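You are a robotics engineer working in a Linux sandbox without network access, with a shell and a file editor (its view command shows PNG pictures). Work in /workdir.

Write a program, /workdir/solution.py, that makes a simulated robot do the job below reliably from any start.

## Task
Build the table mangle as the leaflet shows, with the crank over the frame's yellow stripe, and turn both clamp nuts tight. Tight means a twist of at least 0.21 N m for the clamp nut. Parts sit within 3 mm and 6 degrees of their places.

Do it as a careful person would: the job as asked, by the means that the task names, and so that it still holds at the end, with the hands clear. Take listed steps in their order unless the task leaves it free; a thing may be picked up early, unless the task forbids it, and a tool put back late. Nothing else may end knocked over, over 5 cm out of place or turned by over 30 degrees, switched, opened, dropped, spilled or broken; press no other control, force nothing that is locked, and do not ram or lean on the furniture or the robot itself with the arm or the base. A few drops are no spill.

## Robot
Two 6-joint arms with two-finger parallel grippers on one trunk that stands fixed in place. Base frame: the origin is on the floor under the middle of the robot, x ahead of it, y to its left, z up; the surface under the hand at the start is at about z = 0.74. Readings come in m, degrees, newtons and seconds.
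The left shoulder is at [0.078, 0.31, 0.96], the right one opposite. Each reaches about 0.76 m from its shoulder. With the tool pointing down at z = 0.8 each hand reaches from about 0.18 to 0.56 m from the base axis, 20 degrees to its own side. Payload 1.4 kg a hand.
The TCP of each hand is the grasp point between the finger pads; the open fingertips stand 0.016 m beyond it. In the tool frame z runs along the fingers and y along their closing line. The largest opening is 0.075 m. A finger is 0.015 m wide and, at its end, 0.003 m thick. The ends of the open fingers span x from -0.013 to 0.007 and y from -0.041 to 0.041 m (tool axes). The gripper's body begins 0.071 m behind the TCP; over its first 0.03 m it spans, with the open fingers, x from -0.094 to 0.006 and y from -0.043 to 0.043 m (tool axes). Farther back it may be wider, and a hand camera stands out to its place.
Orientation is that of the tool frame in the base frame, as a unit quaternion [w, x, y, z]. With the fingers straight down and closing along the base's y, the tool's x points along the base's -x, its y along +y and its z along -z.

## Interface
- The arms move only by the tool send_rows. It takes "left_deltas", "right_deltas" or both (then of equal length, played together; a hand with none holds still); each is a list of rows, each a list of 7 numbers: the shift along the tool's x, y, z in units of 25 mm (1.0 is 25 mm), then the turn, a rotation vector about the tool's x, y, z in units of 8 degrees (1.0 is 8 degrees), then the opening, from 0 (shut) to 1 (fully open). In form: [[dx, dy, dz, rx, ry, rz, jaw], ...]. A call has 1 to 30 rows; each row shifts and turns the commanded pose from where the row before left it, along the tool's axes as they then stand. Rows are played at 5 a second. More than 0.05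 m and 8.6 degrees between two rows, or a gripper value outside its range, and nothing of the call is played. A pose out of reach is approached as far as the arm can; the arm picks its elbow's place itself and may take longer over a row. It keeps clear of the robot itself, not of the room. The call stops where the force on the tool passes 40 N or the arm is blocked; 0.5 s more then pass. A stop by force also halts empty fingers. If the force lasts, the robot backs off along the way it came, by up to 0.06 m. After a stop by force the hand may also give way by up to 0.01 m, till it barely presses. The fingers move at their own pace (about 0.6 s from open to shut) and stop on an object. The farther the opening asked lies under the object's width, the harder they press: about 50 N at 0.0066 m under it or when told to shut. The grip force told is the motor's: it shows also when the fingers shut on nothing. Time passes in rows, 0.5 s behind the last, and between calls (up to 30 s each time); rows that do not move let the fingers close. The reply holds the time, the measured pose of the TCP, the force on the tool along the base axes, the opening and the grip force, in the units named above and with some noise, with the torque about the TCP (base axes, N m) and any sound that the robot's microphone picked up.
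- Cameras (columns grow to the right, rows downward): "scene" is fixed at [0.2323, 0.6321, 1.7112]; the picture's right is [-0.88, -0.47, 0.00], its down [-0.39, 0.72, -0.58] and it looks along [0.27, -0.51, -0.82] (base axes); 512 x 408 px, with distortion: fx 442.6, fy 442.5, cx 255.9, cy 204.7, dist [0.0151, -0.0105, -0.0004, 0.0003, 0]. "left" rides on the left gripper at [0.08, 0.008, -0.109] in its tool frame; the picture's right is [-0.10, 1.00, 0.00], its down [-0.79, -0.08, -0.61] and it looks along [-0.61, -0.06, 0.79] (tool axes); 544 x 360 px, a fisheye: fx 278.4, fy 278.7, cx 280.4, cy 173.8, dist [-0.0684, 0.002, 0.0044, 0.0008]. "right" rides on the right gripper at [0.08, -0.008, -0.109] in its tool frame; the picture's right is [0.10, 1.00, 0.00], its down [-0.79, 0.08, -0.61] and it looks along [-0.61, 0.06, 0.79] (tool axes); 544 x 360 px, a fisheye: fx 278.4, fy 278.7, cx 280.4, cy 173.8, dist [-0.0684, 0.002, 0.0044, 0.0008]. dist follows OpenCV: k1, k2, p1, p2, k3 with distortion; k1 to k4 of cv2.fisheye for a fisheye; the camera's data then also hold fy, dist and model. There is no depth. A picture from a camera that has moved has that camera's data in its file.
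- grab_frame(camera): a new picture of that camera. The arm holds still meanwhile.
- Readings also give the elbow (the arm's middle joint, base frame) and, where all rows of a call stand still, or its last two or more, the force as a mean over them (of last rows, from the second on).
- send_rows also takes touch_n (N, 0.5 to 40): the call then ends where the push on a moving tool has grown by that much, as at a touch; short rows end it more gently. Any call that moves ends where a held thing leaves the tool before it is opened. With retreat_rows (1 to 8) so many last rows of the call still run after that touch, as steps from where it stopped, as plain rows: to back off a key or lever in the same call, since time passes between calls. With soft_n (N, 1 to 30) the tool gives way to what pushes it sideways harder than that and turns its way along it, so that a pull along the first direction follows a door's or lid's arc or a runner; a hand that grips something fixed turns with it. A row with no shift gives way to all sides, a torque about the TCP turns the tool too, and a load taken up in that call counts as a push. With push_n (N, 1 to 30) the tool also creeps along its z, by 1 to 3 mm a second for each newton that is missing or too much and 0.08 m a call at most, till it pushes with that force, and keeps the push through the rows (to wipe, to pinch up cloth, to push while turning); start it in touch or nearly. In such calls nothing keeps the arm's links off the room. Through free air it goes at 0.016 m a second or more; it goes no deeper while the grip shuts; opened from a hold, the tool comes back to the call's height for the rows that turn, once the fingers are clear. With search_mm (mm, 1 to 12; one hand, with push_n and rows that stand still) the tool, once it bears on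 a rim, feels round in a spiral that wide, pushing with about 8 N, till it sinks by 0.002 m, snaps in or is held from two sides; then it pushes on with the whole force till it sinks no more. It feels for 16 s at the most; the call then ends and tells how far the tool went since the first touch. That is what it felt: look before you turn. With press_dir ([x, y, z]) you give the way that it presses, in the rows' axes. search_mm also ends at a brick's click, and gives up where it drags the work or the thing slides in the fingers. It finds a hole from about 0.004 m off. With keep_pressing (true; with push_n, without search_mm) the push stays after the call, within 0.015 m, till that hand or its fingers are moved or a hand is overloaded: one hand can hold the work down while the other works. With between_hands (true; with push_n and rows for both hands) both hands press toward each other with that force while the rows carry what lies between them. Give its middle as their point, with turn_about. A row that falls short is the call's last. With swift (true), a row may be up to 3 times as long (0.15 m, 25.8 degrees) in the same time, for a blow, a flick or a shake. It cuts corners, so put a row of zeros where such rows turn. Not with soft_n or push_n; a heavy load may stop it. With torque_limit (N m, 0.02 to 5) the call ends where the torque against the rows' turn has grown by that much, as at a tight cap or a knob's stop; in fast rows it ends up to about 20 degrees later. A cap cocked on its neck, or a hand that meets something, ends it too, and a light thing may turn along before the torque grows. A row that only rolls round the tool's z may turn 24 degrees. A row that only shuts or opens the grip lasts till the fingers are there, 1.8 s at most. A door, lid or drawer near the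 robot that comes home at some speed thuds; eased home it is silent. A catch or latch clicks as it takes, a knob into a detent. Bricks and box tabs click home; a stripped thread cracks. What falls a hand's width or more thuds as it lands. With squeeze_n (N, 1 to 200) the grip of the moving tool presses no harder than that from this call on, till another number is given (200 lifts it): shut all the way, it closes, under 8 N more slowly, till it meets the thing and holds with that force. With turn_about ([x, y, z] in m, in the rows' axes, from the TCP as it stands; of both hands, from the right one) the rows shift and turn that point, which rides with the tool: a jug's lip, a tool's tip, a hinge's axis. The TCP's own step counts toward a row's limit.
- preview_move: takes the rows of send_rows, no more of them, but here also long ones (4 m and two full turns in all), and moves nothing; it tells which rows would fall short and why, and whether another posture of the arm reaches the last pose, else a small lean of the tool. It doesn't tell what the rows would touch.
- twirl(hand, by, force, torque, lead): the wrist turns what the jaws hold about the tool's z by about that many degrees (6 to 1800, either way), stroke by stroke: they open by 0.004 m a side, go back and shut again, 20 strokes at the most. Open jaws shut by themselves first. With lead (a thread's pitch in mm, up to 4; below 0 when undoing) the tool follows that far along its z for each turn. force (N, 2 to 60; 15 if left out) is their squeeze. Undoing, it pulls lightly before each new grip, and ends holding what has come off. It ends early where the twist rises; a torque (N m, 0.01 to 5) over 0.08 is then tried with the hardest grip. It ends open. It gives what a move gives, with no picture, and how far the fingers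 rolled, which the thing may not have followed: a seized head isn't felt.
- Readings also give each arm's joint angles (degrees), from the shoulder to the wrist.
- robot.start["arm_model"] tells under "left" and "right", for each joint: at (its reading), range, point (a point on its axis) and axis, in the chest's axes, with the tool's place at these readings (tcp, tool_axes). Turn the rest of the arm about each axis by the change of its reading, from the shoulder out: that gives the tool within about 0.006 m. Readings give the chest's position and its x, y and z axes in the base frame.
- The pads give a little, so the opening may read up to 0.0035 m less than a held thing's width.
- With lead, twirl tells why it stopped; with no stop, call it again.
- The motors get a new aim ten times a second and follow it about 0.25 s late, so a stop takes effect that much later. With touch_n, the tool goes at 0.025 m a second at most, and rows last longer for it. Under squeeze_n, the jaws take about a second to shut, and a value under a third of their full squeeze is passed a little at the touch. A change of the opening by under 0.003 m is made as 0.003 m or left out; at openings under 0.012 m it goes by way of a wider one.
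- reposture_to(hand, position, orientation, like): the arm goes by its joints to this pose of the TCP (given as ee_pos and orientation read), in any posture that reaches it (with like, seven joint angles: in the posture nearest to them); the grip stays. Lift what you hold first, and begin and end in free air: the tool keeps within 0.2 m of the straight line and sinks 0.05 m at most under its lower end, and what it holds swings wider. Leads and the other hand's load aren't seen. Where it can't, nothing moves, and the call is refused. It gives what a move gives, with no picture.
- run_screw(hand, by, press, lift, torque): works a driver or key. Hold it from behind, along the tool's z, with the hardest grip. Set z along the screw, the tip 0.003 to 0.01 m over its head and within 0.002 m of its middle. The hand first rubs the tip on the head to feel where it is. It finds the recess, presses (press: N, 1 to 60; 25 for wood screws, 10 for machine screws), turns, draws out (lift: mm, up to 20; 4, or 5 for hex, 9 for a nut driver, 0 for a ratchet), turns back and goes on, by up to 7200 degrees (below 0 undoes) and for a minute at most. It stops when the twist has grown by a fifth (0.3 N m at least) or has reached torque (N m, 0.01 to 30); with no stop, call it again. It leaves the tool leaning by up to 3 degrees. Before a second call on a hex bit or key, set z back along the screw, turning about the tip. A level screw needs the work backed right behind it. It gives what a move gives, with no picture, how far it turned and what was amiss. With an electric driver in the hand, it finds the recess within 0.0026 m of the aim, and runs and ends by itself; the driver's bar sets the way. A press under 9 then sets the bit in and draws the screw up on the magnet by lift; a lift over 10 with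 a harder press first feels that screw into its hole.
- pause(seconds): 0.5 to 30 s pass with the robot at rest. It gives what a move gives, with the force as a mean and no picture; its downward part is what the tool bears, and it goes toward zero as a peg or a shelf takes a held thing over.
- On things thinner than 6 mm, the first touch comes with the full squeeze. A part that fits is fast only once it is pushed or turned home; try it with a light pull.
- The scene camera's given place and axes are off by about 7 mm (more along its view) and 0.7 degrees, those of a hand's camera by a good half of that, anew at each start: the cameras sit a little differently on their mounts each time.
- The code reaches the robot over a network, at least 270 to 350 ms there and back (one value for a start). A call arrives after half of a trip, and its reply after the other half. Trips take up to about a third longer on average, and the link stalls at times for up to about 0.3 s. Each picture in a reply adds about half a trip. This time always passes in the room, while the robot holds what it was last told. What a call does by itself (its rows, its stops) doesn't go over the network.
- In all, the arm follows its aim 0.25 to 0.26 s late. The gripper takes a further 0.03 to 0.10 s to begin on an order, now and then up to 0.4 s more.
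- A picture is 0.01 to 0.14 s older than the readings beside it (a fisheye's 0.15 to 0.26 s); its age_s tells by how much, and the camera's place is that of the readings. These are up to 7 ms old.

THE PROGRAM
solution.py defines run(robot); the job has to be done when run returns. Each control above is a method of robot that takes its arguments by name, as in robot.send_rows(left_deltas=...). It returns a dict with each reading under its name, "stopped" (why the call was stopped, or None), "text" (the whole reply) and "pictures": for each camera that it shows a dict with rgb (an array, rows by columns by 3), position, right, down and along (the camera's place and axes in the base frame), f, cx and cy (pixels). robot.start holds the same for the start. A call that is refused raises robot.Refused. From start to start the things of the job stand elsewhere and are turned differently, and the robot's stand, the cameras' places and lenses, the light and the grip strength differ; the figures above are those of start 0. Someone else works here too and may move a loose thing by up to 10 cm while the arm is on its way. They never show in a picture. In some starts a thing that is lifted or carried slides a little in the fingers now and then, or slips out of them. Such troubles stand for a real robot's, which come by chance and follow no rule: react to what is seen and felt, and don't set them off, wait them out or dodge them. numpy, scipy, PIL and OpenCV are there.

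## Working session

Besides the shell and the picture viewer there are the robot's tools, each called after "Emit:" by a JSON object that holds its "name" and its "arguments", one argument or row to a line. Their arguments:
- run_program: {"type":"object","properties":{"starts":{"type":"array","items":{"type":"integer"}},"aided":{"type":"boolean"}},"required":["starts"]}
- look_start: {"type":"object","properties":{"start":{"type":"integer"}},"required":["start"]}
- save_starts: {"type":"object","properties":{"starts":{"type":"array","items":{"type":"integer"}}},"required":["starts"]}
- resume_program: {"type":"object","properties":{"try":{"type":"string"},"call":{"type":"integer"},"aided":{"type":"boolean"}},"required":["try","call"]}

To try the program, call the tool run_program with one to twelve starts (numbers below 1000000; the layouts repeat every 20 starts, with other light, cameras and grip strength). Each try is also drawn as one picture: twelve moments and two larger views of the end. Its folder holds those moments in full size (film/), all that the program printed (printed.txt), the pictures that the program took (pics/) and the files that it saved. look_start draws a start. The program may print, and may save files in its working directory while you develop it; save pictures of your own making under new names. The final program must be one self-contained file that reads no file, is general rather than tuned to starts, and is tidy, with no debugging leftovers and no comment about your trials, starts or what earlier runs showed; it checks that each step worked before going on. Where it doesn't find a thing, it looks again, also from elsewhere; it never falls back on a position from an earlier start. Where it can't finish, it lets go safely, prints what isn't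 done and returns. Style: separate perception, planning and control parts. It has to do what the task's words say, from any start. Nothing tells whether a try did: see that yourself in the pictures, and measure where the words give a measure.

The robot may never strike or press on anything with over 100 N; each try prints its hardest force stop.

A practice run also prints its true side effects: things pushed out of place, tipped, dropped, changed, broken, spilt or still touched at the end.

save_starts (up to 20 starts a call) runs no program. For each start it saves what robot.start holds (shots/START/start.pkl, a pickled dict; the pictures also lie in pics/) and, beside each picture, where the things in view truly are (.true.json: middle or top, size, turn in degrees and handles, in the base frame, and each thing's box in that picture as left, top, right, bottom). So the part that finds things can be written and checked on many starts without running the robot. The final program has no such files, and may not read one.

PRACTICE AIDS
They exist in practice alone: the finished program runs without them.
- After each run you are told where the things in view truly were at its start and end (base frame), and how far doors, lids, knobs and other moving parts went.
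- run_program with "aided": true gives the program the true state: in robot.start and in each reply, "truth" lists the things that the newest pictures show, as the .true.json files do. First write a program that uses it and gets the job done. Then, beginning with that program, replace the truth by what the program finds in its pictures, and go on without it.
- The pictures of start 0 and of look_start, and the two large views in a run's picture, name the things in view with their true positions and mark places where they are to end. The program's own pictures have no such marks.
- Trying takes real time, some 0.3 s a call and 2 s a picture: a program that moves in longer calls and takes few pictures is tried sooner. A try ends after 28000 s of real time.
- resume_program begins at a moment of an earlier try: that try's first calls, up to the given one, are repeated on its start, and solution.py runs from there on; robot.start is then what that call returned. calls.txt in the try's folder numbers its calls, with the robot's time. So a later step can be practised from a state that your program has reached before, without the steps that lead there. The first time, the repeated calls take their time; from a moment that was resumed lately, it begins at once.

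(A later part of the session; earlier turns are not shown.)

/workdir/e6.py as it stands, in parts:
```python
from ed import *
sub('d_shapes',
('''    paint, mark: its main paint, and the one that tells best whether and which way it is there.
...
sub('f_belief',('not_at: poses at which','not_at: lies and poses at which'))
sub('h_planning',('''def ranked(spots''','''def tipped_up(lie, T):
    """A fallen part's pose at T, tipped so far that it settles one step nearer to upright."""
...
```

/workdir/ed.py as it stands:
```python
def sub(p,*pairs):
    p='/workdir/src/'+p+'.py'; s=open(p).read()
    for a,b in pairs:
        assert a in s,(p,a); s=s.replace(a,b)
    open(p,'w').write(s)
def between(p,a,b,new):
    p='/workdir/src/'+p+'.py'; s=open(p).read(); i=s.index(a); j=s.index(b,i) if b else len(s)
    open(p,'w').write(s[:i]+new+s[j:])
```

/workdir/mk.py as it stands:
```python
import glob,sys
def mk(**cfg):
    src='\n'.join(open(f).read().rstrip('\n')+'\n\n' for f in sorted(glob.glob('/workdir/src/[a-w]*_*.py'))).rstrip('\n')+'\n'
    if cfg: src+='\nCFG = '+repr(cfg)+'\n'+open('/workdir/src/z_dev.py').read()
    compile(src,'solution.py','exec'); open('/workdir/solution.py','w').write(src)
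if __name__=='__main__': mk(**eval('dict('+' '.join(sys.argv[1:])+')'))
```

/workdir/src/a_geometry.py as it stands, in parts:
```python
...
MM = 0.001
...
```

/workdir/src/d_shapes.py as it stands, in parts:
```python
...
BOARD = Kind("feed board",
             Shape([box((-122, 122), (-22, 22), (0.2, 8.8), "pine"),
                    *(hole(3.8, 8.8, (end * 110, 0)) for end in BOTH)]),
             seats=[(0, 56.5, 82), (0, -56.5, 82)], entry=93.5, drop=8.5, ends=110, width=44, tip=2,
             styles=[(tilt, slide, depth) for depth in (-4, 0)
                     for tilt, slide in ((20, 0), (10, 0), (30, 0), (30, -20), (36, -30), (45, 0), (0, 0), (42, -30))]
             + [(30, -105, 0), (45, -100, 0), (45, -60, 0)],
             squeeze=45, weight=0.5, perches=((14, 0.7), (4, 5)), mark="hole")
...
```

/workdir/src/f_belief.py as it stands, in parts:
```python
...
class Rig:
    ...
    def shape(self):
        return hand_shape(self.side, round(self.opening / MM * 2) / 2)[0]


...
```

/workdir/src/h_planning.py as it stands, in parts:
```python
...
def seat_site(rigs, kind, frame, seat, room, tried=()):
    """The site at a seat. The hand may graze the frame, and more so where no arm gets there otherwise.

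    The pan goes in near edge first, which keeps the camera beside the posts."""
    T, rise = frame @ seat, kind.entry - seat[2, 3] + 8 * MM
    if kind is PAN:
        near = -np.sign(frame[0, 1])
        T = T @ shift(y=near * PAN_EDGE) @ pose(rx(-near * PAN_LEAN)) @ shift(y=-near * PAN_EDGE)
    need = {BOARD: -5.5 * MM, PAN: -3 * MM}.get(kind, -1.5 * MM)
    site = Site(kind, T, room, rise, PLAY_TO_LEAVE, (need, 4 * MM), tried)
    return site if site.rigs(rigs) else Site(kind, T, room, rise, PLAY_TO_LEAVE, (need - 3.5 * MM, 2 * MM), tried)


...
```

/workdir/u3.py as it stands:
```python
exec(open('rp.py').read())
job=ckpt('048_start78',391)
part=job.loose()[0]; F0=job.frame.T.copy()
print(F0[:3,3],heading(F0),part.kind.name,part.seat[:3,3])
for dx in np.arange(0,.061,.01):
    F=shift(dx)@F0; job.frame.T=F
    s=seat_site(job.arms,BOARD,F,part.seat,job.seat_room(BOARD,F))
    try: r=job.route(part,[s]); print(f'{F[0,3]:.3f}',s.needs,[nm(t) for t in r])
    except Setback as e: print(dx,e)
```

```bash
cd /workdir && cp bak/src_051/h_planning.py bak/src_051/j_job.py bak/src_051/d_shapes.py src/ && diff -r bak/src_051 src; python - <<'E'
from ed import *
sub('d_shapes',("""             + [(30, -105, 0), (45, -100, 0), (45, -60, 0)],""","""             + [(36, -30, 0), (41, -30, 0), (30, -105, 0), (45, -100, 0), (45, -60, 0)],"""))
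sub('h_planning',("{BOARD: -5.5 * MM,","{BOARD: -6.5 * MM,"))
E
python mk.py; sed -i 's/seat_site(job.arms,/seat_site(/; s/np.arange(0,.061,.01)/np.arange(-.06,.035,.005)/' u3.py; python u3.py 2>&1 | tail -22
```

```text
0.453 (-0.006500000000000001, 0.004) ['right (30, 0, -4) cost 4.8']
0.458 (-0.006500000000000001, 0.004) ['right (30, 0, -4) cost 5.2']
0.463 (-0.006500000000000001, 0.004) ['right (30, -20, -4) cost 5.5']
0.468 (-0.006500000000000001, 0.004) ['right (30, -20, -4) cost 5.9']
0.473 (-0.006500000000000001, 0.004) ['right (30, -20, -4) cost 6.7']
0.478 (-0.006500000000000001, 0.004) ['right (36, -30, 0) cost 8.5']
0.483 (-0.006500000000000001, 0.004) ['right (36, -30, 0) cost 8.8']
0.488 (-0.006500000000000001, 0.004) ['right (36, -30, 0) cost 9.6']
0.493 (-0.006500000000000001, 0.004) ['right (41, -30, 0) cost 10.1']
0.498 (-0.006500000000000001, 0.004) ['right (41, -30, 0) cost 10.9']
0.503 (-0.006500000000000001, 0.004) ['right (41, -30, 0) cost 12.7']
Traceback (most recent call last):
  File "/workdir/u3.py", line 8, in <module>
    try: r=job.route(part,[s]); print(f'{F[0,3]:.3f}',s.needs,[nm(t) for t in r])
           ~~~~~~~~~^^^^^^^^^^
  File "/workdir/src/j_job.py", line 561, in route
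    raise Setback(f"no way to bring a {part.kind.name}")
          ~~~~~~~^^^^^^^^^^^^^^^^^^^^^^^^^^^^^^^^^^^^^^^
  File "<string>", line 61, in <lambda>
  File "<string>", line 177, in _
  File "<string>", line 40, in say
AttributeError: 'NoneType' object has no attribute 'n'
```

```bash
cd /workdir && python mk.py "ck='/workdir/runs/048_start78/ck391.pkl', do='BOARD.styles=[(41,-30,0)]; [quiet(job) for _ in range(1)]'"
```

```text
(no output)
```

Emit:
{"name": "resume_program", "arguments": {
  "try": "048_start78",
  "call": 391,
  "aided": true
}}

```text
start 78: the program ran to its end; ended at 1151 s after 28 calls; force stops 0; side effects: none; picture: runs/053_start78/film.png
truly, at the start (base frame, m): mangle frame middle [0.63, -0.041, 0.836], turned -72.0 degrees; crank roller middle [0.621, 0.178, 0.759], turned 0.0 degrees; pressure roller middle [0.588, 0.267, 0.766], turned 0.0 degrees; drip pan middle [0.56, 0.437, 0.75], turned -3.0 degrees; mangle top bar middle [0.604, -0.301, 0.767], turned -169.0 degrees; bearing block middle [0.44, 0.02, 0.753], turned 74.0 degrees; feed board middle [0.544, -0.469, 0.758], turned 10.0 degrees; rubber spring middle [0.478, -0.144, 0.748], turned -130.0 degrees; bearing block middle [0.482, -0.066, 0.753], turned 177.0 degrees; feed board middle [0.531, -0.395, 0.758], turned 10.0 degrees; rubber spring middle [0.562, -0.222, 0.748], turned -94.0 degrees; clamp nut middle [0.432, 0.132, 0.747], turned 27.0 degrees; clamp nut middle [0.411, -0.209, 0.747], turned 81.0 degrees; ribbed board middle [0.529, -0.385, 0.747], turned -80.0 degrees; roller rest middle [0.588, 0.232, 0.754], turned -90.0 degrees
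truly, at the end (base frame, m): mangle frame middle [0.477, -0.008, 0.836], turned -92.0 degrees; crank roller middle [0.459, -0.04, 0.81], turned -92.0 degrees; pressure roller middle [0.476, -0.007, 0.86], turned -92.0 degrees; drip pan middle [0.476, -0.008, 0.762], turned -92.0 degrees; mangle top bar middle [0.604, -0.301, 0.767], turned -169.0 degrees; bearing block middle [0.474, -0.118, 0.886], turned 88.0 degrees; feed board middle [0.533, -0.009, 0.826], turned 88.0 degrees; rubber spring middle [0.48, 0.102, 0.899], turned -114.0 degrees; bearing block middle [0.48, 0.102, 0.886], turned -92.0 degrees; feed board middle [0.421, -0.006, 0.826], turned 88.0 degrees; rubber spring middle [0.474, -0.118, 0.899], turned -97.0 degrees; clamp nut middle [0.428, 0.199, 0.747], turned 43.0 degrees; clamp nut middle [0.421, -0.228, 0.747], turned 10.0 degrees; ribbed board middle [0.529, -0.385, 0.747], turned -80.0 degrees
[418 1147s] SETBACK a feed board doesn't sit in its place
[419 1151s] NOTE fitted 8 tight 0
[419 1151s] end, cpu 4
```

```bash
cd /workdir && cut -c1-200 runs/053_start78/dev.txt | grep -v "frame True"; python mk.py
```

```text
[391 1075s] ===== fit_part feed board
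[391 1075s]   offset [561.8 -67.3] ends [546.8 128.7 -68.6] [372.8 -86.4 -67.3]
[391 1075s] take feed board right (41, -30, 0) cost 3.4
[394 1086s]   spot r feed board True sc 0.49 n 181 su 3.4 mo [ 1.4 -1.9  1.2 -0.2 -0.7 -0.1] / sc 0.49 n 184 su 1.7 err [ 1.  -0.3  0.5] fr [ 1.3  1.8 -0.1]
[396 1094s]   jaws right 42.8 F 50.0
[398 1095s]   spot r feed board True sc 0.62 n 262 su 1.5 err [ 2.  -0.   0.8] fr [ 1.3  1.8 -0.1]
[398 1095s] insert right right (41, -30, 0) cost 3.4
[402 1111s]   spot r feed board True sc 0.62 n 261 su 1.8 err [1.5 2.  0.4] fr [ 1.3  1.8 -0. ]
[403 1116s]   align 1 calls, miss [-1.1 -0.5 -0.3] [-1.1 -0.5 -0.6]
[404 1116s]   spot r feed board True sc 0.63 n 261 su 0.7 err [1.7 2.5 0.6] fr [ 1.3  1.8 -0. ]
[405 1120s]   rest [-0.7 -0.   0.2] [ 0.  -0.   1.5]
[406 1123s]   rub [ 0.4 -2.4 -6. ] [-1.3 -2.3 -2.4]
[407 1126s]   rub [ -0.4  -1.7 -10.4] [-0.4 -1.7 -5.4]
[408 1129s]   rest [-0.6  0.9  0.8] [-0.7  0.9  1.6]
[409 1134s]   home [-0.4  1.2  1.8] [-1.   1.3  1.2]
[410 1134s]   spot r feed board True sc 0.61 n 241 su 1.2 err [ 1.   2.5 -0. ] fr [ 1.3  1.8 -0. ]
[410 1134s]   offset [1.3 2.2] ends [-1.3  0.3  2.2] [-1.3 -0.   0.7]
[410 1134s] let_go right frame
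[412 1138s]   jaws right 48.8 F 0.1
[414 1139s]   spot r feed board True sc 0.34 n 275 su 2.4 / sc 0.36 n 261 su 1.0 err [1.3 2.2 5.8] fr [ 1.3  1.8 -0. ]
[414 1139s]   offset [ 1.3 10.1] ends [-1.  -0.5 10.1] [-1.3 -0.5  0.4]
[414 1139s] turn_to right feed board
[416 1143s]   spot r feed board True sc 0.33 n 179 su 3.0 mo [-0.6  2.2 -3.1 -2.5  1.1 -0.2] / sc 0.43 n 180 su 2.8 mo [ 4.1  0.7 -7.6 -8.9  0.4  0. ] err [ 2.3  7.1 -0.4] fr [ 1.3  1.8 -0. ]
[416 1143s]   offset [ 6.  -0.5] ends [-5.9  1.3 -0.5] [-5.9  0.7 -1.2]
[416 1143s] turn_to right feed board
[418 1147s]   spot r feed board True sc 0.52 n 39 su 1.9 / sc 0.24 n 26 su 2.2 err [2.2 1.9 5.6] fr [ 1.3  1.8 -0. ]
[418 1147s]   offset [1.9 8.7] ends [-0.7  1.8  8.7] [-0.9 -0.9  1.5]
[418 1147s]   spot r feed board True sc 0.52 n 39 su 1.9 / sc 0.24 n 26 su 2.2 err [2.2 1.9 5.6] fr [ 1.3  1.8 -0. ]
[418 1147s] SETBACK a feed board doesn't sit in its place
[419 1151s] NOTE fitted 8 tight 0
[419 1151s] end, cpu 4
```

```bash
cd /workdir && ls runs/053_start78/*.jpg; cat sh.sh; ./sh.sh 053_start78 410 418 1500
```

```text
runs/053_start78/o394_board.jpg
runs/053_start78/o398_board.jpg
runs/053_start78/o402_board.jpg
runs/053_start78/o402_frame.jpg
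runs/053_start78/o404_board.jpg
runs/053_start78/o404_frame.jpg
runs/053_start78/o410_board.jpg
runs/053_start78/o410_frame.jpg
runs/053_start78/o414_board.jpg
runs/053_start78/o414_frame.jpg
runs/053_start78/o416_board.jpg
runs/053_start78/o418_board.jpg
runs/053_start78/o418_frame.jpg
#!/bin/bash
# sh.sh run from to : dev log between two call numbers
grep -v "TEXT stops so far: [0-9]*\(, the hardest at [0-9]* N\)\?$" runs/$1/dev.txt | awk -v a=$2 -v b=$3 '{n=substr($1,2)+0} n>=a&&n<=b' | sed 's/ fr \[.*//; s/  */ /g; s/\[ /[/g; s/ [0-9]*s\]/]/' | cut -c1-${4:-140}
[410] spot r frame True sc 0.48 n 313 su 1.4 / sc 0.49 n 311 su 0.9 err [1.3 1.8 -0. ]
[410] spot r feed board True sc 0.61 n 241 su 1.2 err [1. 2.5 -0. ]
[410] offset [1.3 2.2] ends [-1.3 0.3 2.2] [-1.3 -0. 0.7]
[410] let_go right frame
[412] jaws right 48.8 F 0.1
[414] spot r frame True sc 0.49 n 339 su 2.4 / sc 0.50 n 338 su 2.2 err [1.3 1.8 -0. ]
[414] spot r feed board True sc 0.34 n 275 su 2.4 / sc 0.36 n 261 su 1.0 err [1.3 2.2 5.8]
[414] offset [1.3 10.1] ends [-1. -0.5 10.1] [-1.3 -0.5 0.4]
[414] turn_to right feed board
[416] spot r feed board True sc 0.33 n 179 su 3.0 mo [-0.6 2.2 -3.1 -2.5 1.1 -0.2] / sc 0.43 n 180 su 2.8 mo [4.1 0.7 -7.6 -8.9 0.4 0. ] err [2.3 7.1 -0.4]
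[416] offset [6. -0.5] ends [-5.9 1.3 -0.5] [-5.9 0.7 -1.2]
[416] turn_to right feed board
[418] spot r frame True sc 0.54 n 344 su 0.7 / sc 0.54 n 344 su 0.4 err [1.3 1.8 -0. ]
[418] spot r feed board True sc 0.52 n 39 su 1.9 / sc 0.24 n 26 su 2.2 err [2.2 1.9 5.6]
[418] offset [1.9 8.7] ends [-0.7 1.8 8.7] [-0.9 -0.9 1.5]
[418] spot r feed board True sc 0.52 n 39 su 1.9 / sc 0.24 n 26 su 2.2 err [2.2 1.9 5.6]
[418] SETBACK a feed board doesn't sit in its place
```

```bash
cd /workdir && python - <<'E'
import cv2,numpy as np
ims=[cv2.imread(f'runs/053_start78/o{n}_board.jpg') for n in (410,414,416,418)]
H=max(i.shape[0] for i in ims); W=max(i.shape[1] for i in ims)
ims=[cv2.copyMakeBorder(i,0,H-i.shape[0],0,W-i.shape[1],0) for i in ims]
cv2.imwrite('v/a.png',np.vstack([np.hstack(ims[:2]),np.hstack(ims[2:])]))
E
cat src/e_vision.py | sed -n 1,245p
```

```text
# ======================================================================================
# Perception: pictures, and fitting shapes to their edges
# ======================================================================================

TONE_AXES = np.array([[0.22, 0.22, 0.22], [1.3, -1.3, 0.0], [0.5, 0.5, -1.0]], "f4")


def tones(rgb):
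    """Log brightness and two log colour ratios, so that shade hardly counts."""
    return np.log(np.asarray(rgb, "f4") + 14) @ TONE_AXES.T


PAINT_TONES = tones(list(PAINTS.values()))


class Picture:
    """A picture, its lens, and the pose T of its camera as far as that is known."""

    def __init__(self, data):
        self.rgb = np.asarray(data["rgb"], "f4")
        self.focus = np.array([data["f"], data.get("fy", data["f"])])
        self.centre = np.array([data["cx"], data["cy"]])
        self.dist = np.asarray(data.get("dist", np.zeros(5)), float)
        self.fisheye = data.get("model") == "fisheye"
        axes = np.c_[data["right"], data["down"], data["along"]]
        self.T = pose(Rotation.from_matrix(axes).as_matrix(), data["position"])
        self.size = np.array(self.rgb.shape[1::-1])
        self.tone = tones(cv2.GaussianBlur(self.rgb, (0, 0), 0.7))
        self.own = []
        self.slope_maps = {}

    def project(self, X):
        """Pixels of points given in the camera's frame."""
        k = self.dist
        if self.fisheye:
            r = np.maximum(np.hypot(X[..., 0], X[..., 1]), 1e-9)
            t = np.minimum(np.arctan2(r, X[..., 2]), 1.6)
            s = t * t
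            flat = X[..., :2] * (t * (1 + s * (k[0] + s * (k[1] + s * (k[2] + s * k[3])))) / r)[..., None]
        else:
            flat = X[..., :2] / np.maximum(X[..., 2:], 1e-3)
            x, y = flat[..., 0], flat[..., 1]
            s = np.minimum(x * x + y * y, 1.5)
            lean = np.stack([2 * k[2] * x * y + k[3] * (s + 2 * x * x),
                             k[2] * (s + 2 * y * y) + 2 * k[3] * x * y], -1)
            flat = flat * (1 + s * (k[0] + s * (k[1] + s * k[4])))[..., None] + lean
        return flat * self.focus + self.centre

    def rays(self, pixels):
        """Unit rays through pixels, in the camera's frame."""
        flat = (np.asarray(pixels, float) - self.centre) / self.focus
        guess = flat
        for _ in range(4):
            if self.fisheye:
                t = np.linalg.norm(guess, axis=-1, keepdims=True)
                ray = np.concatenate([guess * np.sinc(t / np.pi), np.cos(t)], -1)
            else:
                ray = unit(np.concatenate([guess, np.ones_like(guess[..., :1])], -1))
            guess = guess + flat - (self.project(ray) - self.centre) / self.focus
        return ray

    def inside(self, pixels, margin=3):
        within = np.all((pixels > margin) & (pixels < self.size - 1 - margin), -1)
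        if self.fisheye:
            within &= np.linalg.norm(pixels - self.centre, axis=-1) < 0.96 * self.focus[0] - margin
        return within

    def slopes(self, blur):
        """Slopes of tone along the rows and the columns, scaled so that blur doesn't lessen them."""
        if blur not in self.slope_maps:
            soft = cv2.GaussianBlur(self.tone, (0, 0), blur)
            self.slope_maps[blur] = [cv2.Sobel(soft, -1, dx, 1 - dx) * blur / 10 for dx in (1, 0)]
        return self.slope_maps[blur]

    @staticmethod
    def sample(image, pixels):
        return cv2.remap(image, pixels.astype("f4"), None, cv2.INTER_LINEAR,
                         borderMode=cv2.BORDER_REPLICATE)


def cast(things, rays):
    """Inverse depth, paint and normal that rays meet among things (shape, pose in the camera)."""
    nearness = np.zeros(len(rays))
    paint, normal = np.full(len(rays), PAINT["table"]), np.zeros((len(rays), 3))
    for shape, T in things:
        middle = apply(T, shape.middle)
        reach = np.sqrt(max(middle @ middle - shape.radius ** 2, 0))
        near = np.flatnonzero(rays @ middle > (reach if reach else -1))
        if len(near):
            w, p, n = shape.cast(inv(T)[:3, 3], rays[near] @ T[:3, :3])
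            closer = w > nearness[near]
            at = near[closer]
            nearness[at], paint[at], normal[at] = w[closer], p[closer], n[closer] @ T[:3, :3].T
    return nearness, paint, normal


class Outline:
    """The points on a shape's edges that a picture should show, and what lies on either side."""

    def __init__(self, picture, shape, T, others, every=3.0):
        X = apply(T, shape.points)
        facing = [np.sum((n @ T[:3, :3].T) * X, 1) < 0 for n in (shape.left, shape.right)]
        shows = np.where(shape.rounded, facing[0] ^ facing[1], facing[0] | facing[1])
        index = np.flatnonzero(shows & shape.sharp)
        pixels = picture.project(X[index])
        step = picture.project(X[index] + shape.steps[index] @ T[:3, :3].T) - pixels
        length = np.linalg.norm(step, axis=1)
        run = np.floor(np.cumsum(np.minimum(length, every)) / every)
        keep = (np.diff(run, prepend=-1) > 0) & picture.inside(pixels)
        index, pixels = index[keep], pixels[keep]
        across = unit(step[keep])[:, ::-1] * [1, -1]
        depth = np.linalg.norm(X[index], axis=1)
        rays = np.vstack([unit(X[index]), picture.rays(np.vstack([pixels - across, pixels + across]))])
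        near, paint, normal = (np.split(a, 3) for a in cast([(shape, T), *others], rays))
        same = paint[1] == paint[2]
        flush = same & (np.sum(normal[1] * normal[2], 1) > 0.9)
        dark = (paint[1] >= PAINT["finger"]) & (paint[2] >= PAINT["finger"])
        keep = (near[0] * (depth - 0.6 * MM) < 1) & ~flush & ~dark
        for other in (o for o in others if any(o is own for own in picture.own)):
            for side in (-4, 4):
                keep &= cast([other], picture.rays(pixels + side * across))[0] * depth < 1
        self.points, self.pixels = shape.points[index[keep]], pixels[keep]
        self.across, self.crease = across[keep], same[keep]
        self.scale = picture.focus[0] * MM / depth[keep]
        self.outward = np.clip((near[1] - near[2]) * depth * 40, -1, 1)[keep]
        self.paints = np.c_[paint[1], paint[2]][keep]
        self.change = PAINT_TONES[self.paints[:, 1]] - PAINT_TONES[self.paints[:, 0]]
        telling = np.all(np.sort(self.paints) == (PAINT["pine"], PAINT["hole"]), axis=1)
        self.weight = np.where(self.crease, 0.3, np.where(telling, 4.0, 1.0))

    def __len__(self):
        return len(self.points)

    def strength(self, slope):
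        """How much (0 to 1) slopes of tone, an array per point, look like the expected edges."""
        size = np.linalg.norm(self.change, axis=1)
        agreed = np.maximum(np.einsum("nkc,nc->nk", slope, unit(self.change)), 0)
        plain = np.linalg.norm(slope, axis=2)
        trust = np.clip(size / 0.25, 0, 0.85)[:, None]
        value = trust * agreed + (1 - trust) * plain
        return value ** 2 / (value ** 2 + (0.015 + 0.05 * np.minimum(size, 0.8))[:, None] ** 2), value

    def measure(self, picture, reach):
        """Offsets (px) and strengths of the likely edges across each point."""
        offsets = np.arange(-reach - 1, reach + 1.01, 0.5)
        line = self.pixels[:, None] + offsets[:, None] * self.across[:, None]
        side = self.across[:, None, ::-1] * [1, -1]
        colour = sum(picture.sample(picture.rgb, line + k * side) for k in (-1.2, 0, 1.2)) / 3
        slope = gaussian_filter1d(colour, 1.3, axis=1, order=1, mode="nearest") * 2
        level = gaussian_filter1d(colour, 5.0, axis=1, mode="nearest") + 14
        strength, value = self.strength((slope / level) @ TONE_AXES.T)
        # Blur mixes light, not grey values, so an edge lies a little toward its bright side.
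        value *= level.mean(2) * (gaussian_filter1d(colour.mean(2), 1.3, axis=1, mode="nearest") + 14) ** 0.6
        before, here, after = value[:, :-2], value[:, 1:-1], value[:, 2:]
        peak = (here > before) & (here >= after) & picture.inside(line[:, 1:-1], 1)
        fine = 0.25 * (before - after) / np.minimum(before - 2 * here + after, -1e-9)
        rank = np.argsort(-np.where(peak, strength[:, 1:-1], -1), axis=1)[:, :5]
        self.offsets = np.take_along_axis(offsets[1:-1] + np.clip(fine, -0.25, 0.25), rank, 1)
        self.found = np.take_along_axis(strength[:, 1:-1] * peak, rank, 1)

    def match(self, picture, T, slack):
        """Misses (px) and weights of the best edge at each point, with the shape at T."""
        moved = np.sum((picture.project(apply(T, self.points)) - self.pixels) * self.across, 1)
        miss = self.offsets - moved[:, None]
        fit = self.found / (1 + (miss / np.hypot(slack, 0.25 * self.scale)[:, None]) ** 2) ** 2
        best = fit.argmax(1)[:, None]
        return np.take_along_axis(miss, best, 1)[:, 0], np.take_along_axis(fit, best, 1)[:, 0]

    def flow(self, picture, T):
        """How each point's pixel moves with a small motion of the shape: n x 2 x 6."""
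        X = apply(T, self.points)
        by_shift = np.stack([picture.project(X + 1e-5 * axis) - picture.project(X)
                             for axis in T[:3, :3].T], -1) / 1e-5
        return np.concatenate([by_shift, np.cross(self.points[:, None], by_shift)], -1)

    def rate(self, picture, T, motions, blur):
        """How well the picture bears out each of many small motions of the shape."""
        turned = Rotation.from_rotvec(motions[:, 3:]).as_matrix()
        shifted = Rotation.from_rotvec(motions[:, 3:] / 2).apply(motions[:, :3])
        X = apply(T, np.tensordot(self.points, turned, (1, 2)) + shifted).astype("f4")
        pixels = picture.project(X)
        slope = sum(picture.sample(image, pixels) * self.across[:, k, None, None].astype("f4")
                    for k, image in enumerate(picture.slopes(blur)))
        strength = np.where(picture.inside(pixels), self.strength(slope)[0], 0.15)
        return self.weight @ strength / self.weight.sum()


def rough_fit(picture, shape, T, cov, others):
    """Searches the poses that the covariance allows, from coarse to fine."""
    root = np.linalg.cholesky(cov + 1e-12 * np.eye(6))
    random = np.random.default_rng(0)
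    outline = Outline(picture, shape, T, others, every=max(2.5, min(12, 12 * shape.radius / T[2, 3])))
    if len(outline) < 8:
        return np.zeros(6)
    flow = outline.flow(picture, T) @ root
    sizes, axes = np.linalg.eigh(np.einsum("nai,naj->ij", flow, flow) / len(flow))
    sizes = np.sqrt(np.maximum(sizes, 1e-9))
    best, width = np.zeros((1, 6)), 1.3 * sizes
    while width.max() > 1.5:
        blur = next((b for b in (1.2, 2.5) if np.prod(np.maximum(2 * width / b, 1)) < 1500), 5.0)
        count = int(np.clip(6 * np.prod(np.maximum(2 * width / blur, 1)), 100, 2000))
        tries = best[random.integers(len(best), size=count)]
        tries = np.vstack([best, tries + random.normal(size=(count, 6)) * width / sizes * (width > 0.7)])
        rating = outline.rate(picture, T, tries @ (root @ axes).T, blur) - 0.004 * np.sum(tries ** 2, 1)
        best = tries[np.argsort(-rating)[:6]]
        width = np.minimum(width, min(width.max() / 2, 1.2 * blur))
    return root @ axes @ best[0]


class Fit:
    """A shape fitted to a picture: its pose T in the camera, the share `score` of its edges that
    are borne out, and the curvature and slope of their likelihood over small motions."""

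    def __init__(self, picture, shape, T, cov, others):
        stiffness = np.linalg.inv(cov + 1e-12 * np.eye(6))
        self.motion = rough_fit(picture, shape, T, cov, others)
        self.score = self.count = self.surprise = 0
        for reach, slack in ((6, 2.5), (4, 1.4), (3, 0.9)):
            self.T = T @ screw(self.motion)
            outline = Outline(picture, shape, self.T, others, every=2.5)
            if len(outline) < 10:
                self.score = 0
                return
            outline.measure(picture, reach)
            J = np.einsum("na,nai->ni", outline.across, outline.flow(picture, self.T))
            for _ in range(4):
                miss, weight = outline.match(picture, self.T, slack)
                self.score = weight @ outline.weight / outline.weight.sum()
                self.weigh(np.c_[J, outline.outward, outline.outward * outline.scale], miss,
                           weight * outline.weight / (0.25 + 0.25 * outline.scale ** 2))
                self.motion += np.linalg.solve(self.curvature + stiffness, self.slope - stiffness @ self.motion)
                before, self.T = self.T, T @ screw(self.motion)
        # Long edges fit wherever a part lies along them, so its ends have to be borne out as well.
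        lengthwise = outline.weight * (J[:, 0] * MM / outline.scale) ** 2
        self.score = min(self.score, (2.5 * weight @ lengthwise + 1.5 * self.score) / (lengthwise.sum() + 1.5))
        self.T, self.outline, self.count = before, outline, outline.weight.sum()
        self.surprise = np.sqrt(self.motion @ stiffness @ self.motion)

    def weigh(self, J, miss, weight):
        """Sums up the edges; the outline may be a little swollen or shrunk, in pixels and in truth."""
        H, g = J.T @ (J * weight[:, None]), J.T @ (weight * miss)
        share = H[:6, 6:] @ np.linalg.inv(H[6:, 6:] + np.eye(2) / 0.2 ** 2)
        self.curvature, self.slope = H[:6, :6] - share @ H[6:, :6], g[:6] - share @ g[6:]
```

View /workdir/v/a.png

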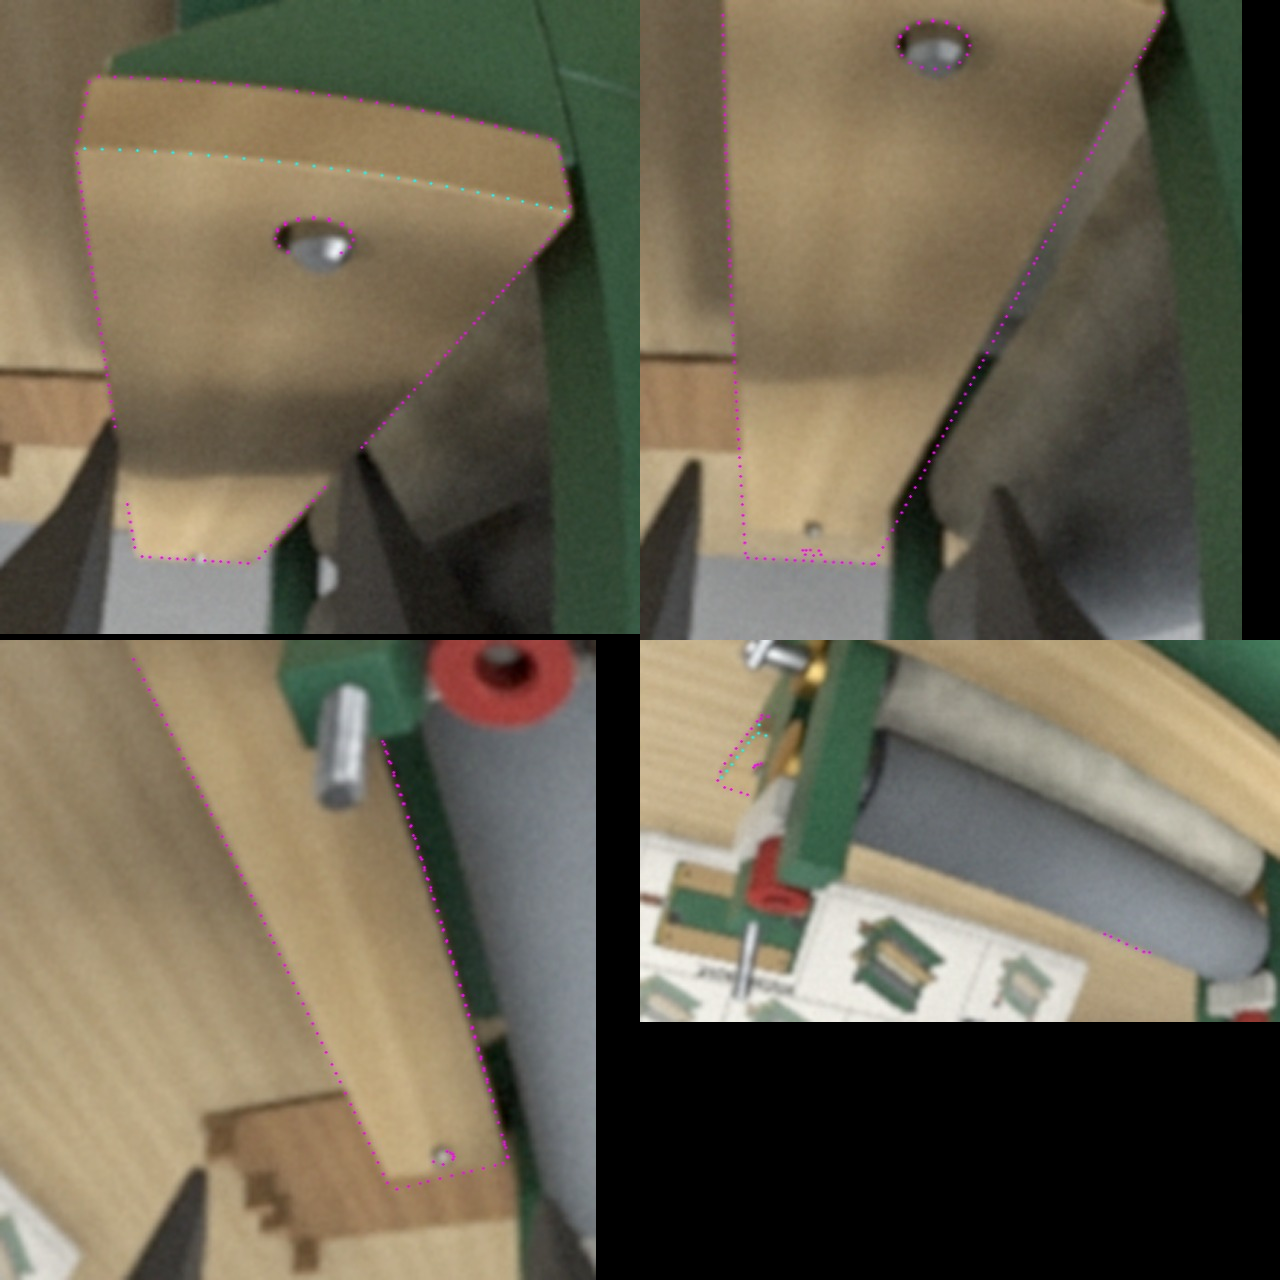

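```bash
cd /workdir && grep -l "doesn't sit" runs/*/dev.txt | while read f; do echo "$f $(grep "doesn't sit" $f | cut -c1-60 | tr '\n' ';')"; done; cat src/f_belief.py | sed -n 1,140p
```

```text
runs/039_start43/dev.txt [227 694s] SETBACK a drip pan doesn't sit in its place;
runs/039_start48/dev.txt [216 598s] SETBACK a drip pan doesn't sit in its place;
runs/040_start53/dev.txt [373 1047s] SETBACK a feed board doesn't sit in its place;
runs/045_start52/dev.txt [629 1871s] SETBACK a feed board doesn't sit in its place;[682 2027s] SETBACK a top bar doesn't sit in its place;
runs/053_start78/dev.txt [418 1147s] SETBACK a feed board doesn't sit in its place;
# ======================================================================================
# Perception: one Kalman filter over the arms' errors and the poses of all things
# ======================================================================================

class Belief:
    """The joint covariance of its members, each of which has six unknowns."""

    SIZE = 6 * 28

    def __init__(self):
        self.cov = np.zeros((self.SIZE, self.SIZE))
        self.members = []

    def enrol(self, member, cov):
        at = slice(6 * len(self.members), 6 * len(self.members) + 6)
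        self.members.append(member)
        self.cov[at, at] = cov
        return at

    @contextlib.contextmanager
    def on_trial(self):
        """What is learnt within is forgotten again."""
        cov, states = self.cov.copy(), [dict(vars(member)) for member in self.members]
        yield
        self.cov = cov
        for member, state in zip(self.members, states):
            vars(member).update(state)

    def rewrite(self, at, J, noise):
        """The unknowns `at` become J times all unknowns, plus noise."""
        rows = J @ self.cov
        self.cov[at], self.cov[:, at] = rows, rows.T
        self.cov[at, at] = rows @ J.T + noise

    def learn(self, camera, thing, fit):
        """Takes in a fit of the thing in a picture of that camera."""
        damp = np.linalg.inv(np.eye(6) + fit.curvature @ spread(0.15, 0.07))
        H, g, total = damp @ fit.curvature, damp @ fit.slope, np.zeros(self.SIZE)
        for _ in range(3):
            T, J = thing.seen_from(camera)
            gain = self.cov @ J.T @ np.linalg.inv(np.eye(6) + H @ J @ self.cov @ J.T)
            step = gain @ (g - H @ (unscrew(inv(fit.T) @ T) - J @ total)) - total
            total += step
            for member in self.members:
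                member.nudge(step[member.at])
        self.cov -= gain @ H @ J @ self.cov
        self.cov = (self.cov + self.cov.T) / 2


class Joints:
    """An arm's joint readings q, and the offsets by which the true angles differ from them."""

    def __init__(self, belief, side):
        self.side, self.q, self.offsets = side, JOINT_REST.copy(), np.zeros(6)
        self.at = belief.enrol(self, np.diag(np.radians([1.2, 0.8, 0.9, 4, 2, 3]) ** 2))
        self.stand = Body(belief, None, np.eye(4), np.zeros((6, 6)))
        # Over the middle of the work the readings are right in place, though not in turn.
        middle = pose(DOWN, (0.4, 0.3 * SIDES[side], 0.95))
        J, A = np.zeros((6, Belief.SIZE)), adjoint(pose(None, middle[:3, 3]))
        J[:3, self.at] = -joint_twists(side, inverse(side, middle), middle[:3, 3])[:3]
        belief.rewrite(self.stand.at, J, A @ spread(np.array([5, 3, 3]), np.array([0.3, 0.8, 0.1])) @ A.T)

    def nudge(self, x):
        self.offsets = self.offsets + np.degrees(x)

    def pose(self, q=None):
        return self.stand.T @ forward(self.side, (self.q if q is None else q) + self.offsets)

    def sway(self):
        J = self.stand.sway()
        J[:, self.at] = adjoint(self.stand.T) @ joint_twists(self.side, self.q + self.offsets)
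        return J


class Body:
    """Something with an uncertain pose T on its parent (None for the robot's base)."""

    def __init__(self, belief, parent, T, cov):
        self.belief, self.parent, self.T = belief, parent, T
        self.at = belief.enrol(self, cov)

    def nudge(self, x):
        self.T = self.T @ screw(x)

    def pose(self):
        return self.parent.pose() @ self.T if self.parent else self.T

    def sway(self):
        """How the body moves in the base frame with each unknown."""
        J = self.parent.sway() if self.parent else np.zeros((6, Belief.SIZE))
        J[:, self.at] = adjoint(self.pose())
        return J

    def seen_from(self, other):
        """The pose in the other's frame, and how it moves (in own axes) with each unknown."""
        T = self.pose()
        if other is None:
            return T, adjoint(inv(T)) @ self.sway()
        return inv(other.pose()) @ T, adjoint(inv(T)) @ (self.sway() - other.sway())

    def doubt(self, other):
        J = self.seen_from(other)[1]
        return J @ self.belief.cov @ J.T

    def put(self, parent, T, cov):
        """Forgets what was known: the body is at about T on this parent."""
        self.parent, self.T = parent, T
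        self.belief.rewrite(self.at, np.zeros((6, Belief.SIZE)), cov)

    def hand_over(self, parent, noise, keep=np.eye(6)):
        """The body stays where it is but rides on a new parent; `keep` picks what is still known."""
        self.T, J = self.seen_from(parent)
        self.parent = parent
        self.belief.rewrite(self.at, keep @ J, noise)

    def loosen(self, noise):
        self.belief.cov[self.at, self.at] += noise


class Rig:
    """Where one hand and its camera truly are, given the arm's readings."""

    PLAY = spread(1.0, 0.2)

    def __init__(self, belief, side, reading):
        self.side = side
        self.joints = Joints(belief, side)
        self.hand = Body(belief, self.joints, np.eye(4), self.PLAY)
        self.mount = inv(self.tool_reading(reading)) @ Picture(reading["pictures"][side]).T
        self.camera = Body(belief, self.hand, self.mount, spread(np.array([2.5, 2.5, 4.5]), 0.3))
        self.read(reading)

    def tool_reading(self, reading):
        w, *xyz = reading[self.side + "_orientation"]
        return pose(Rotation.from_quat([*xyz, w]).as_matrix(), reading[self.side + "_ee_pos"])

    def read(self, reading):
        self.opening = reading[self.side + "_finger_gap"]
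        self.follow(self.tool_reading(reading))
```

```bash
cd /workdir && ./sh.sh 039_start43 219 228 150; echo; ./sh.sh 039_start48 210 217 150; echo; ./sh.sh 040_start53 365 374 150; echo; ./sh.sh 045_start52 620 630 150; echo;  ./sh.sh 045_start52 674 683 150; cat lg.py
```

```text
[219] lean [-7.6 -8. 32.1] [(array([-8.1, -2.9, 35. ]), -2, 28)]
[221] jaws left 74.6 F 0.0
[223] spot l frame True sc 0.55 n 344 su 1.7 / sc 0.55 n 346 su 1.4 err [1.2 -0.5 -0. ]
[223] spot l drip pan True sc 0.66 n 138 su 2.8 err [0.1 -6.5 -6.4]
[223] offset [5.5 -1.2] ends [-1. 0.3 -1.6] [-0.9 5.4 -1.2]
[223] turn_to left drip pan
[225] spot l frame True sc 0.53 n 634 su 0.9 / sc 0.53 n 632 su 0.7 err [1.2 -0.5 -0. ]
[225] spot l drip pan True sc 0.19 n 323 su 6.2 mo [-7.7 3.8 -1.7 0.1 0.3 -1.8] / sc 0.67 n 271 su 2.3 mo [-6.6 4.7 3. 4.5 0.9 -1.7] err [1. -1.2 -1.9
[225] offset [9.8 4.7] ends [-6.5 1.9 1.6] [-6.4 7.4 4.7]
[225] turn_to left drip pan
[227] spot l frame True sc 0.52 n 587 su 1.5 / sc 0.51 n 587 su 0.9 err [1.1 -0.5 -0. ]
[227] spot l drip pan True sc 0.34 n 239 su 6.1 mo [-6.1 1.7 2.8 0.1 0.6 -3.6] / sc 0.49 n 250 su 2.9 mo [-7. 1.9 6.8 6.4 1. -2.9] err [-2.4 -0.8 1.9]
[227] offset [9.3 8.9] ends [-7. -2.9 5. ] [-6.7 6.4 8.9]
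[227] spot l drip pan True sc 0.34 n 239 su 6.1 mo [-6.1 1.7 2.8 0.1 0.6 -3.6] / sc 0.49 n 250 su 2.9 mo [-7. 1.9 6.8 6.4 1. -2.9] err [-2.4 -0.8 1.9]
[227] SETBACK a drip pan doesn't sit in its place
[227] ===== fit_part drip pan
[227] offset [9.3 8.9] ends [-7. -2.9 5. ] [-6.7 6.4 8.9]
[227] take drip pan right (42, 69, 0) cost 13.7

[210] jaws left 74.7 F 0.0
[212] spot l drip pan True sc 0.58 n 565 su 4.4 mo [0.4 -4.9 2.7 0.7 -0. 0.9] / sc 0.60 n 562 su 1.4 err [2. -0.1 0.7]
[212] offset [5.9 3.6] ends [-0.3 -3. 3.4] [-0.3 -5.9 3.6]
[212] turn_to left drip pan
[214] spot l drip pan True sc 0.57 n 443 su 3.3 mo [-0.5 -3.4 1.9 0.5 -0.1 1.2] err [0.9 -0.3 -0.9]
[214] offset [5.3 2. ] ends [-0.5 -1.5 2. ] [-0.4 -5.3 1.7]
[214] turn_to left drip pan
[216] spot l drip pan True sc 0.50 n 176 su 3.3 mo [0.2 -3.5 2.7 -0.3 -0. 0.9] / sc 0.68 n 148 su 1.8 mo [2. -4.5 3.7 -4.1 1.1 0.7] err [0.9 2.6 1.1]
[216] offset [5.9 5.7] ends [2. -3.2 1.9] [2.1 -5.5 5.7]
[216] spot l drip pan True sc 0.50 n 176 su 3.3 mo [0.2 -3.5 2.7 -0.3 -0. 0.9] / sc 0.68 n 148 su 1.8 mo [2. -4.5 3.7 -4.1 1.1 0.7] err [0.9 2.6 1.1]
[216] SETBACK a drip pan doesn't sit in its place
[216] ===== fit_part drip pan
[216] offset [5.9 5.7] ends [2. -3.2 1.9] [2.1 -5.5 5.7]
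[216] take drip pan right (34, 62, 0) cost 13.9

[365] spot r feed board True sc 0.71 n 175 su 1.1 err [-0.1 1.2 0.1]
[365] offset [0.7 1.3] ends [-0.6 0.2 1.3] [-0.6 -0.1 0.2]
[365] let_go right frame
[367] jaws right 48.6 F 0.0
[369] spot r frame False sc 0.09 n 134 su 2.5 err [0.4 1.4 -0.2]
[369] spot r feed board True sc 0.14 n 179 su 3.5 mo [0.2 5.3 0.6 -0.8 1.4 -0.1] / sc 0.73 n 150 su 3.4 mo [-4.9 9.5 -10.1 0.2 1.7 -0.1] err [-5.6 -1.
[369] offset [6.1 -5.9] ends [2.3 -5.5 -9.4] [2.3 -5.6 -5.9]
[369] turn_to right feed board
[371] spot r feed board True sc 0.40 n 110 su 3.1 mo [-1.6 3.7 -1.8 -0.7 1.1 -0. ] / sc 0.00 n 0 su 0.0 err [-0.1 1.6 0.7]
[371] offset [1. 0.8] ends [-1. -0.1 -0.1] [-1. 0.2 0.8]
[371] turn_to right feed board
[373] spot r frame True sc 0.54 n 348 su 2.1 / sc 0.55 n 355 su 1.8 err [0.4 1.5 -0.2]
[373] spot r feed board True sc 0.62 n 28 su 1.0 err [3.1 2.5 1.8]
[373] offset [4.3 3.9] ends [-1.9 3.9 3.9] [-1.9 2.6 -1.1]
[373] spot r feed board True sc 0.62 n 28 su 1.0 err [3.1 2.5 1.8]
[373] SETBACK a feed board doesn't sit in its place
[373] ===== fit_part feed board
[373] offset [4.3 3.9] ends [-1.9 3.9 3.9] [-1.9 2.6 -1.1]
[373] end, cpu 72

[620] home [0.7 0.8 1.1] [0.7 0.8 0.8]
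[621] spot r feed board True sc 0.80 n 189 su 1.1 
[621] offset [2.2 1.8] ends [-1.2 1.7 0.6] [-1.2 1.8 1.8]
[621] let_go right frame
[623] jaws right 49.0 F 0.2
[625] spot r frame True sc 0.44 n 74 su 3.1 mo [-1.1 2.9 0. 0.1 -0. -0.2] 
[625] spot r feed board True sc 0.76 n 232 su 2.1 
[625] offset [1.4 3.8] ends [0.3 1.4 1.5] [0.3 0.7 3.8]
[625] turn_to right feed board
[627] spot r frame False sc 0.07 n 151 su 0.4 
[627] spot r feed board True sc 0.40 n 207 su 5.0 mo [-2.2 7. 4.3 2. 1.7 0.1] / sc 0.48 n 238 su 4.3 mo [-4. 10.3 -1.4 14.8 3.8 0.2] 
[627] offset [8.5 10.5] ends [-1.6 8.4 3.4] [-1.4 7.7 10.5]
[627] turn_to right feed board
[629] spot r feed board True sc 0.34 n 139 su 2.9 / sc 0.50 n 91 su 2.5 mo [-2.3 -9.3 2.7 3.2 0.8 1.3] 
[629] offset [8.8 8.5] ends [-2.4 -3.3 4.4] [-2.3 -8.5 8.5]
[629] spot r feed board True sc 0.34 n 139 su 2.9 / sc 0.50 n 91 su 2.5 mo [-2.3 -9.3 2.7 3.2 0.8 1.3] 
[629] SETBACK a feed board doesn't sit in its place
[629] ===== fit_part feed board
[629] offset [8.8 8.5] ends [-2.4 -3.3 4.4] [-2.3 -8.5 8.5]
[629] SETBACK no way to bring a feed board
[629] survey

[674] spot r top bar True sc 0.74 n 190 su 1.1 
[674] offset [1.3 1.9] ends [-0.7 1.1 1. ] [-0.7 0.6 1.9]
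[674] let_go right frame
[676] jaws right 18.8 F 0.1
[678] spot r top bar True sc 0.89 n 137 su 2.0 
[678] offset [2.6 4.1] ends [-1.6 2.1 3.2] [-1.6 2. 4.1]
[678] turn_to right top bar
[680] spot r top bar True sc 0.74 n 235 su 3.0 
[680] offset [2.4 2.4] ends [-2. 1.2 2.2] [-2. 1. 2.4]
[680] turn_to right top bar
[682] spot r top bar True sc 0.38 n 375 su 4.1 mo [0.4 -4.6 -3.5 2.6 -0.7 -0.2] / sc 0.38 n 372 su 1.5 
[682] offset [2. 2.6] ends [-1.1 -1.7 2.6] [-1.1 -1.2 2.4]
[682] spot r top bar True sc 0.38 n 375 su 4.1 mo [0.4 -4.6 -3.5 2.6 -0.7 -0.2] / sc 0.38 n 372 su 1.5 
[682] SETBACK a top bar doesn't sit in its place
[682] ===== fit_part top bar
[682] offset [2. 2.6] ends [-1.1 -1.7 2.6] [-1.1 -1.2 2.4]
[683] spot r top bar True sc 0.40 n 373 su 0.9 / sc 0.40 n 378 su 0.2 
[683] offset [2.3 3.2] ends [-1.4 -1.9 3.2] [-1.4 -0.7 2.9]
[683] spot r top bar True sc 0.40 n 373 su 0.9 / sc 0.40 n 378 su 0.2 
[683] DONE top bar
[683] ===== fit_part clamp nut
[683] offset [377.2 -180.9] ends [338.4 166.8 -180.9] [338.4 166.8 -180.9]
[683] take clamp nut right (30, 0, 0) cost 1.1
from lib import *
def load(run):
    run=sorted(glob.glob(f'/workdir/runs/{run}*'))[0]; f=open(run+'/log.pkl','rb'); L=[]
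    while True:
        try: L.append(pickle.load(f))
        except EOFError: return L
def brief(L,a,b,sides=('left','right')):
    for i in range(a,min(b,len(L))):
        name,kw,r=L[i]
        if name=='grab_frame': print(i,'pic',kw['camera']); continue
        o={k:v for k,v in kw.items() if 'deltas' not in k}
        print(i,name[:4],[len(kw.get(s+'_deltas',[])) for s in SIDES],o or '',f"{r['time']:.0f}s",*[f"{s[0]} {(np.array(r[s+'_ee_pos'])*1e3).round(1)} F{np.array(r[s+'_ft_force']).round(0)} M{np.array(r[s+'_wrist_torque'])} g{r[s+'_finger_gap']*1e3:.1f}" for s in sides if s+'_deltas' in kw],r['stopped'] or '')
def mont(run,names,cols=3,out='v/a.png'):
    run=sorted(glob.glob(f'/workdir/runs/{run}*'))[0]
    fs=[f for n in names for f in sorted(glob.glob(f'{run}/o{n}*'))]
    montage([np.array(Image.open(f)) for f in fs],cols,out,labels=[f.split('/')[-1] for f in fs])
def raw(L,idx,cols=2,s=1.3,out='v/a.png',gamma=.8):
    montage([(255*(np.array(list(L[i][2]['pictures'].values())[0]['rgb'])/255.)**gamma).astype('u1') for i in idx],cols,out,s,labels=idx)
def orders(L,side,a,b,T0):
    """nominal commanded pose after each call a..b-1 from T0"""
    out={}
    T=T0.copy()
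    for i in range(a,b):
        for r in L[i][1].get(side+'_deltas',[]): T=T@pose(rot(np.radians(np.array(r[3:6])*8)),np.array(r[:3])*.025)
        out[i]=T.copy()
    return out
```

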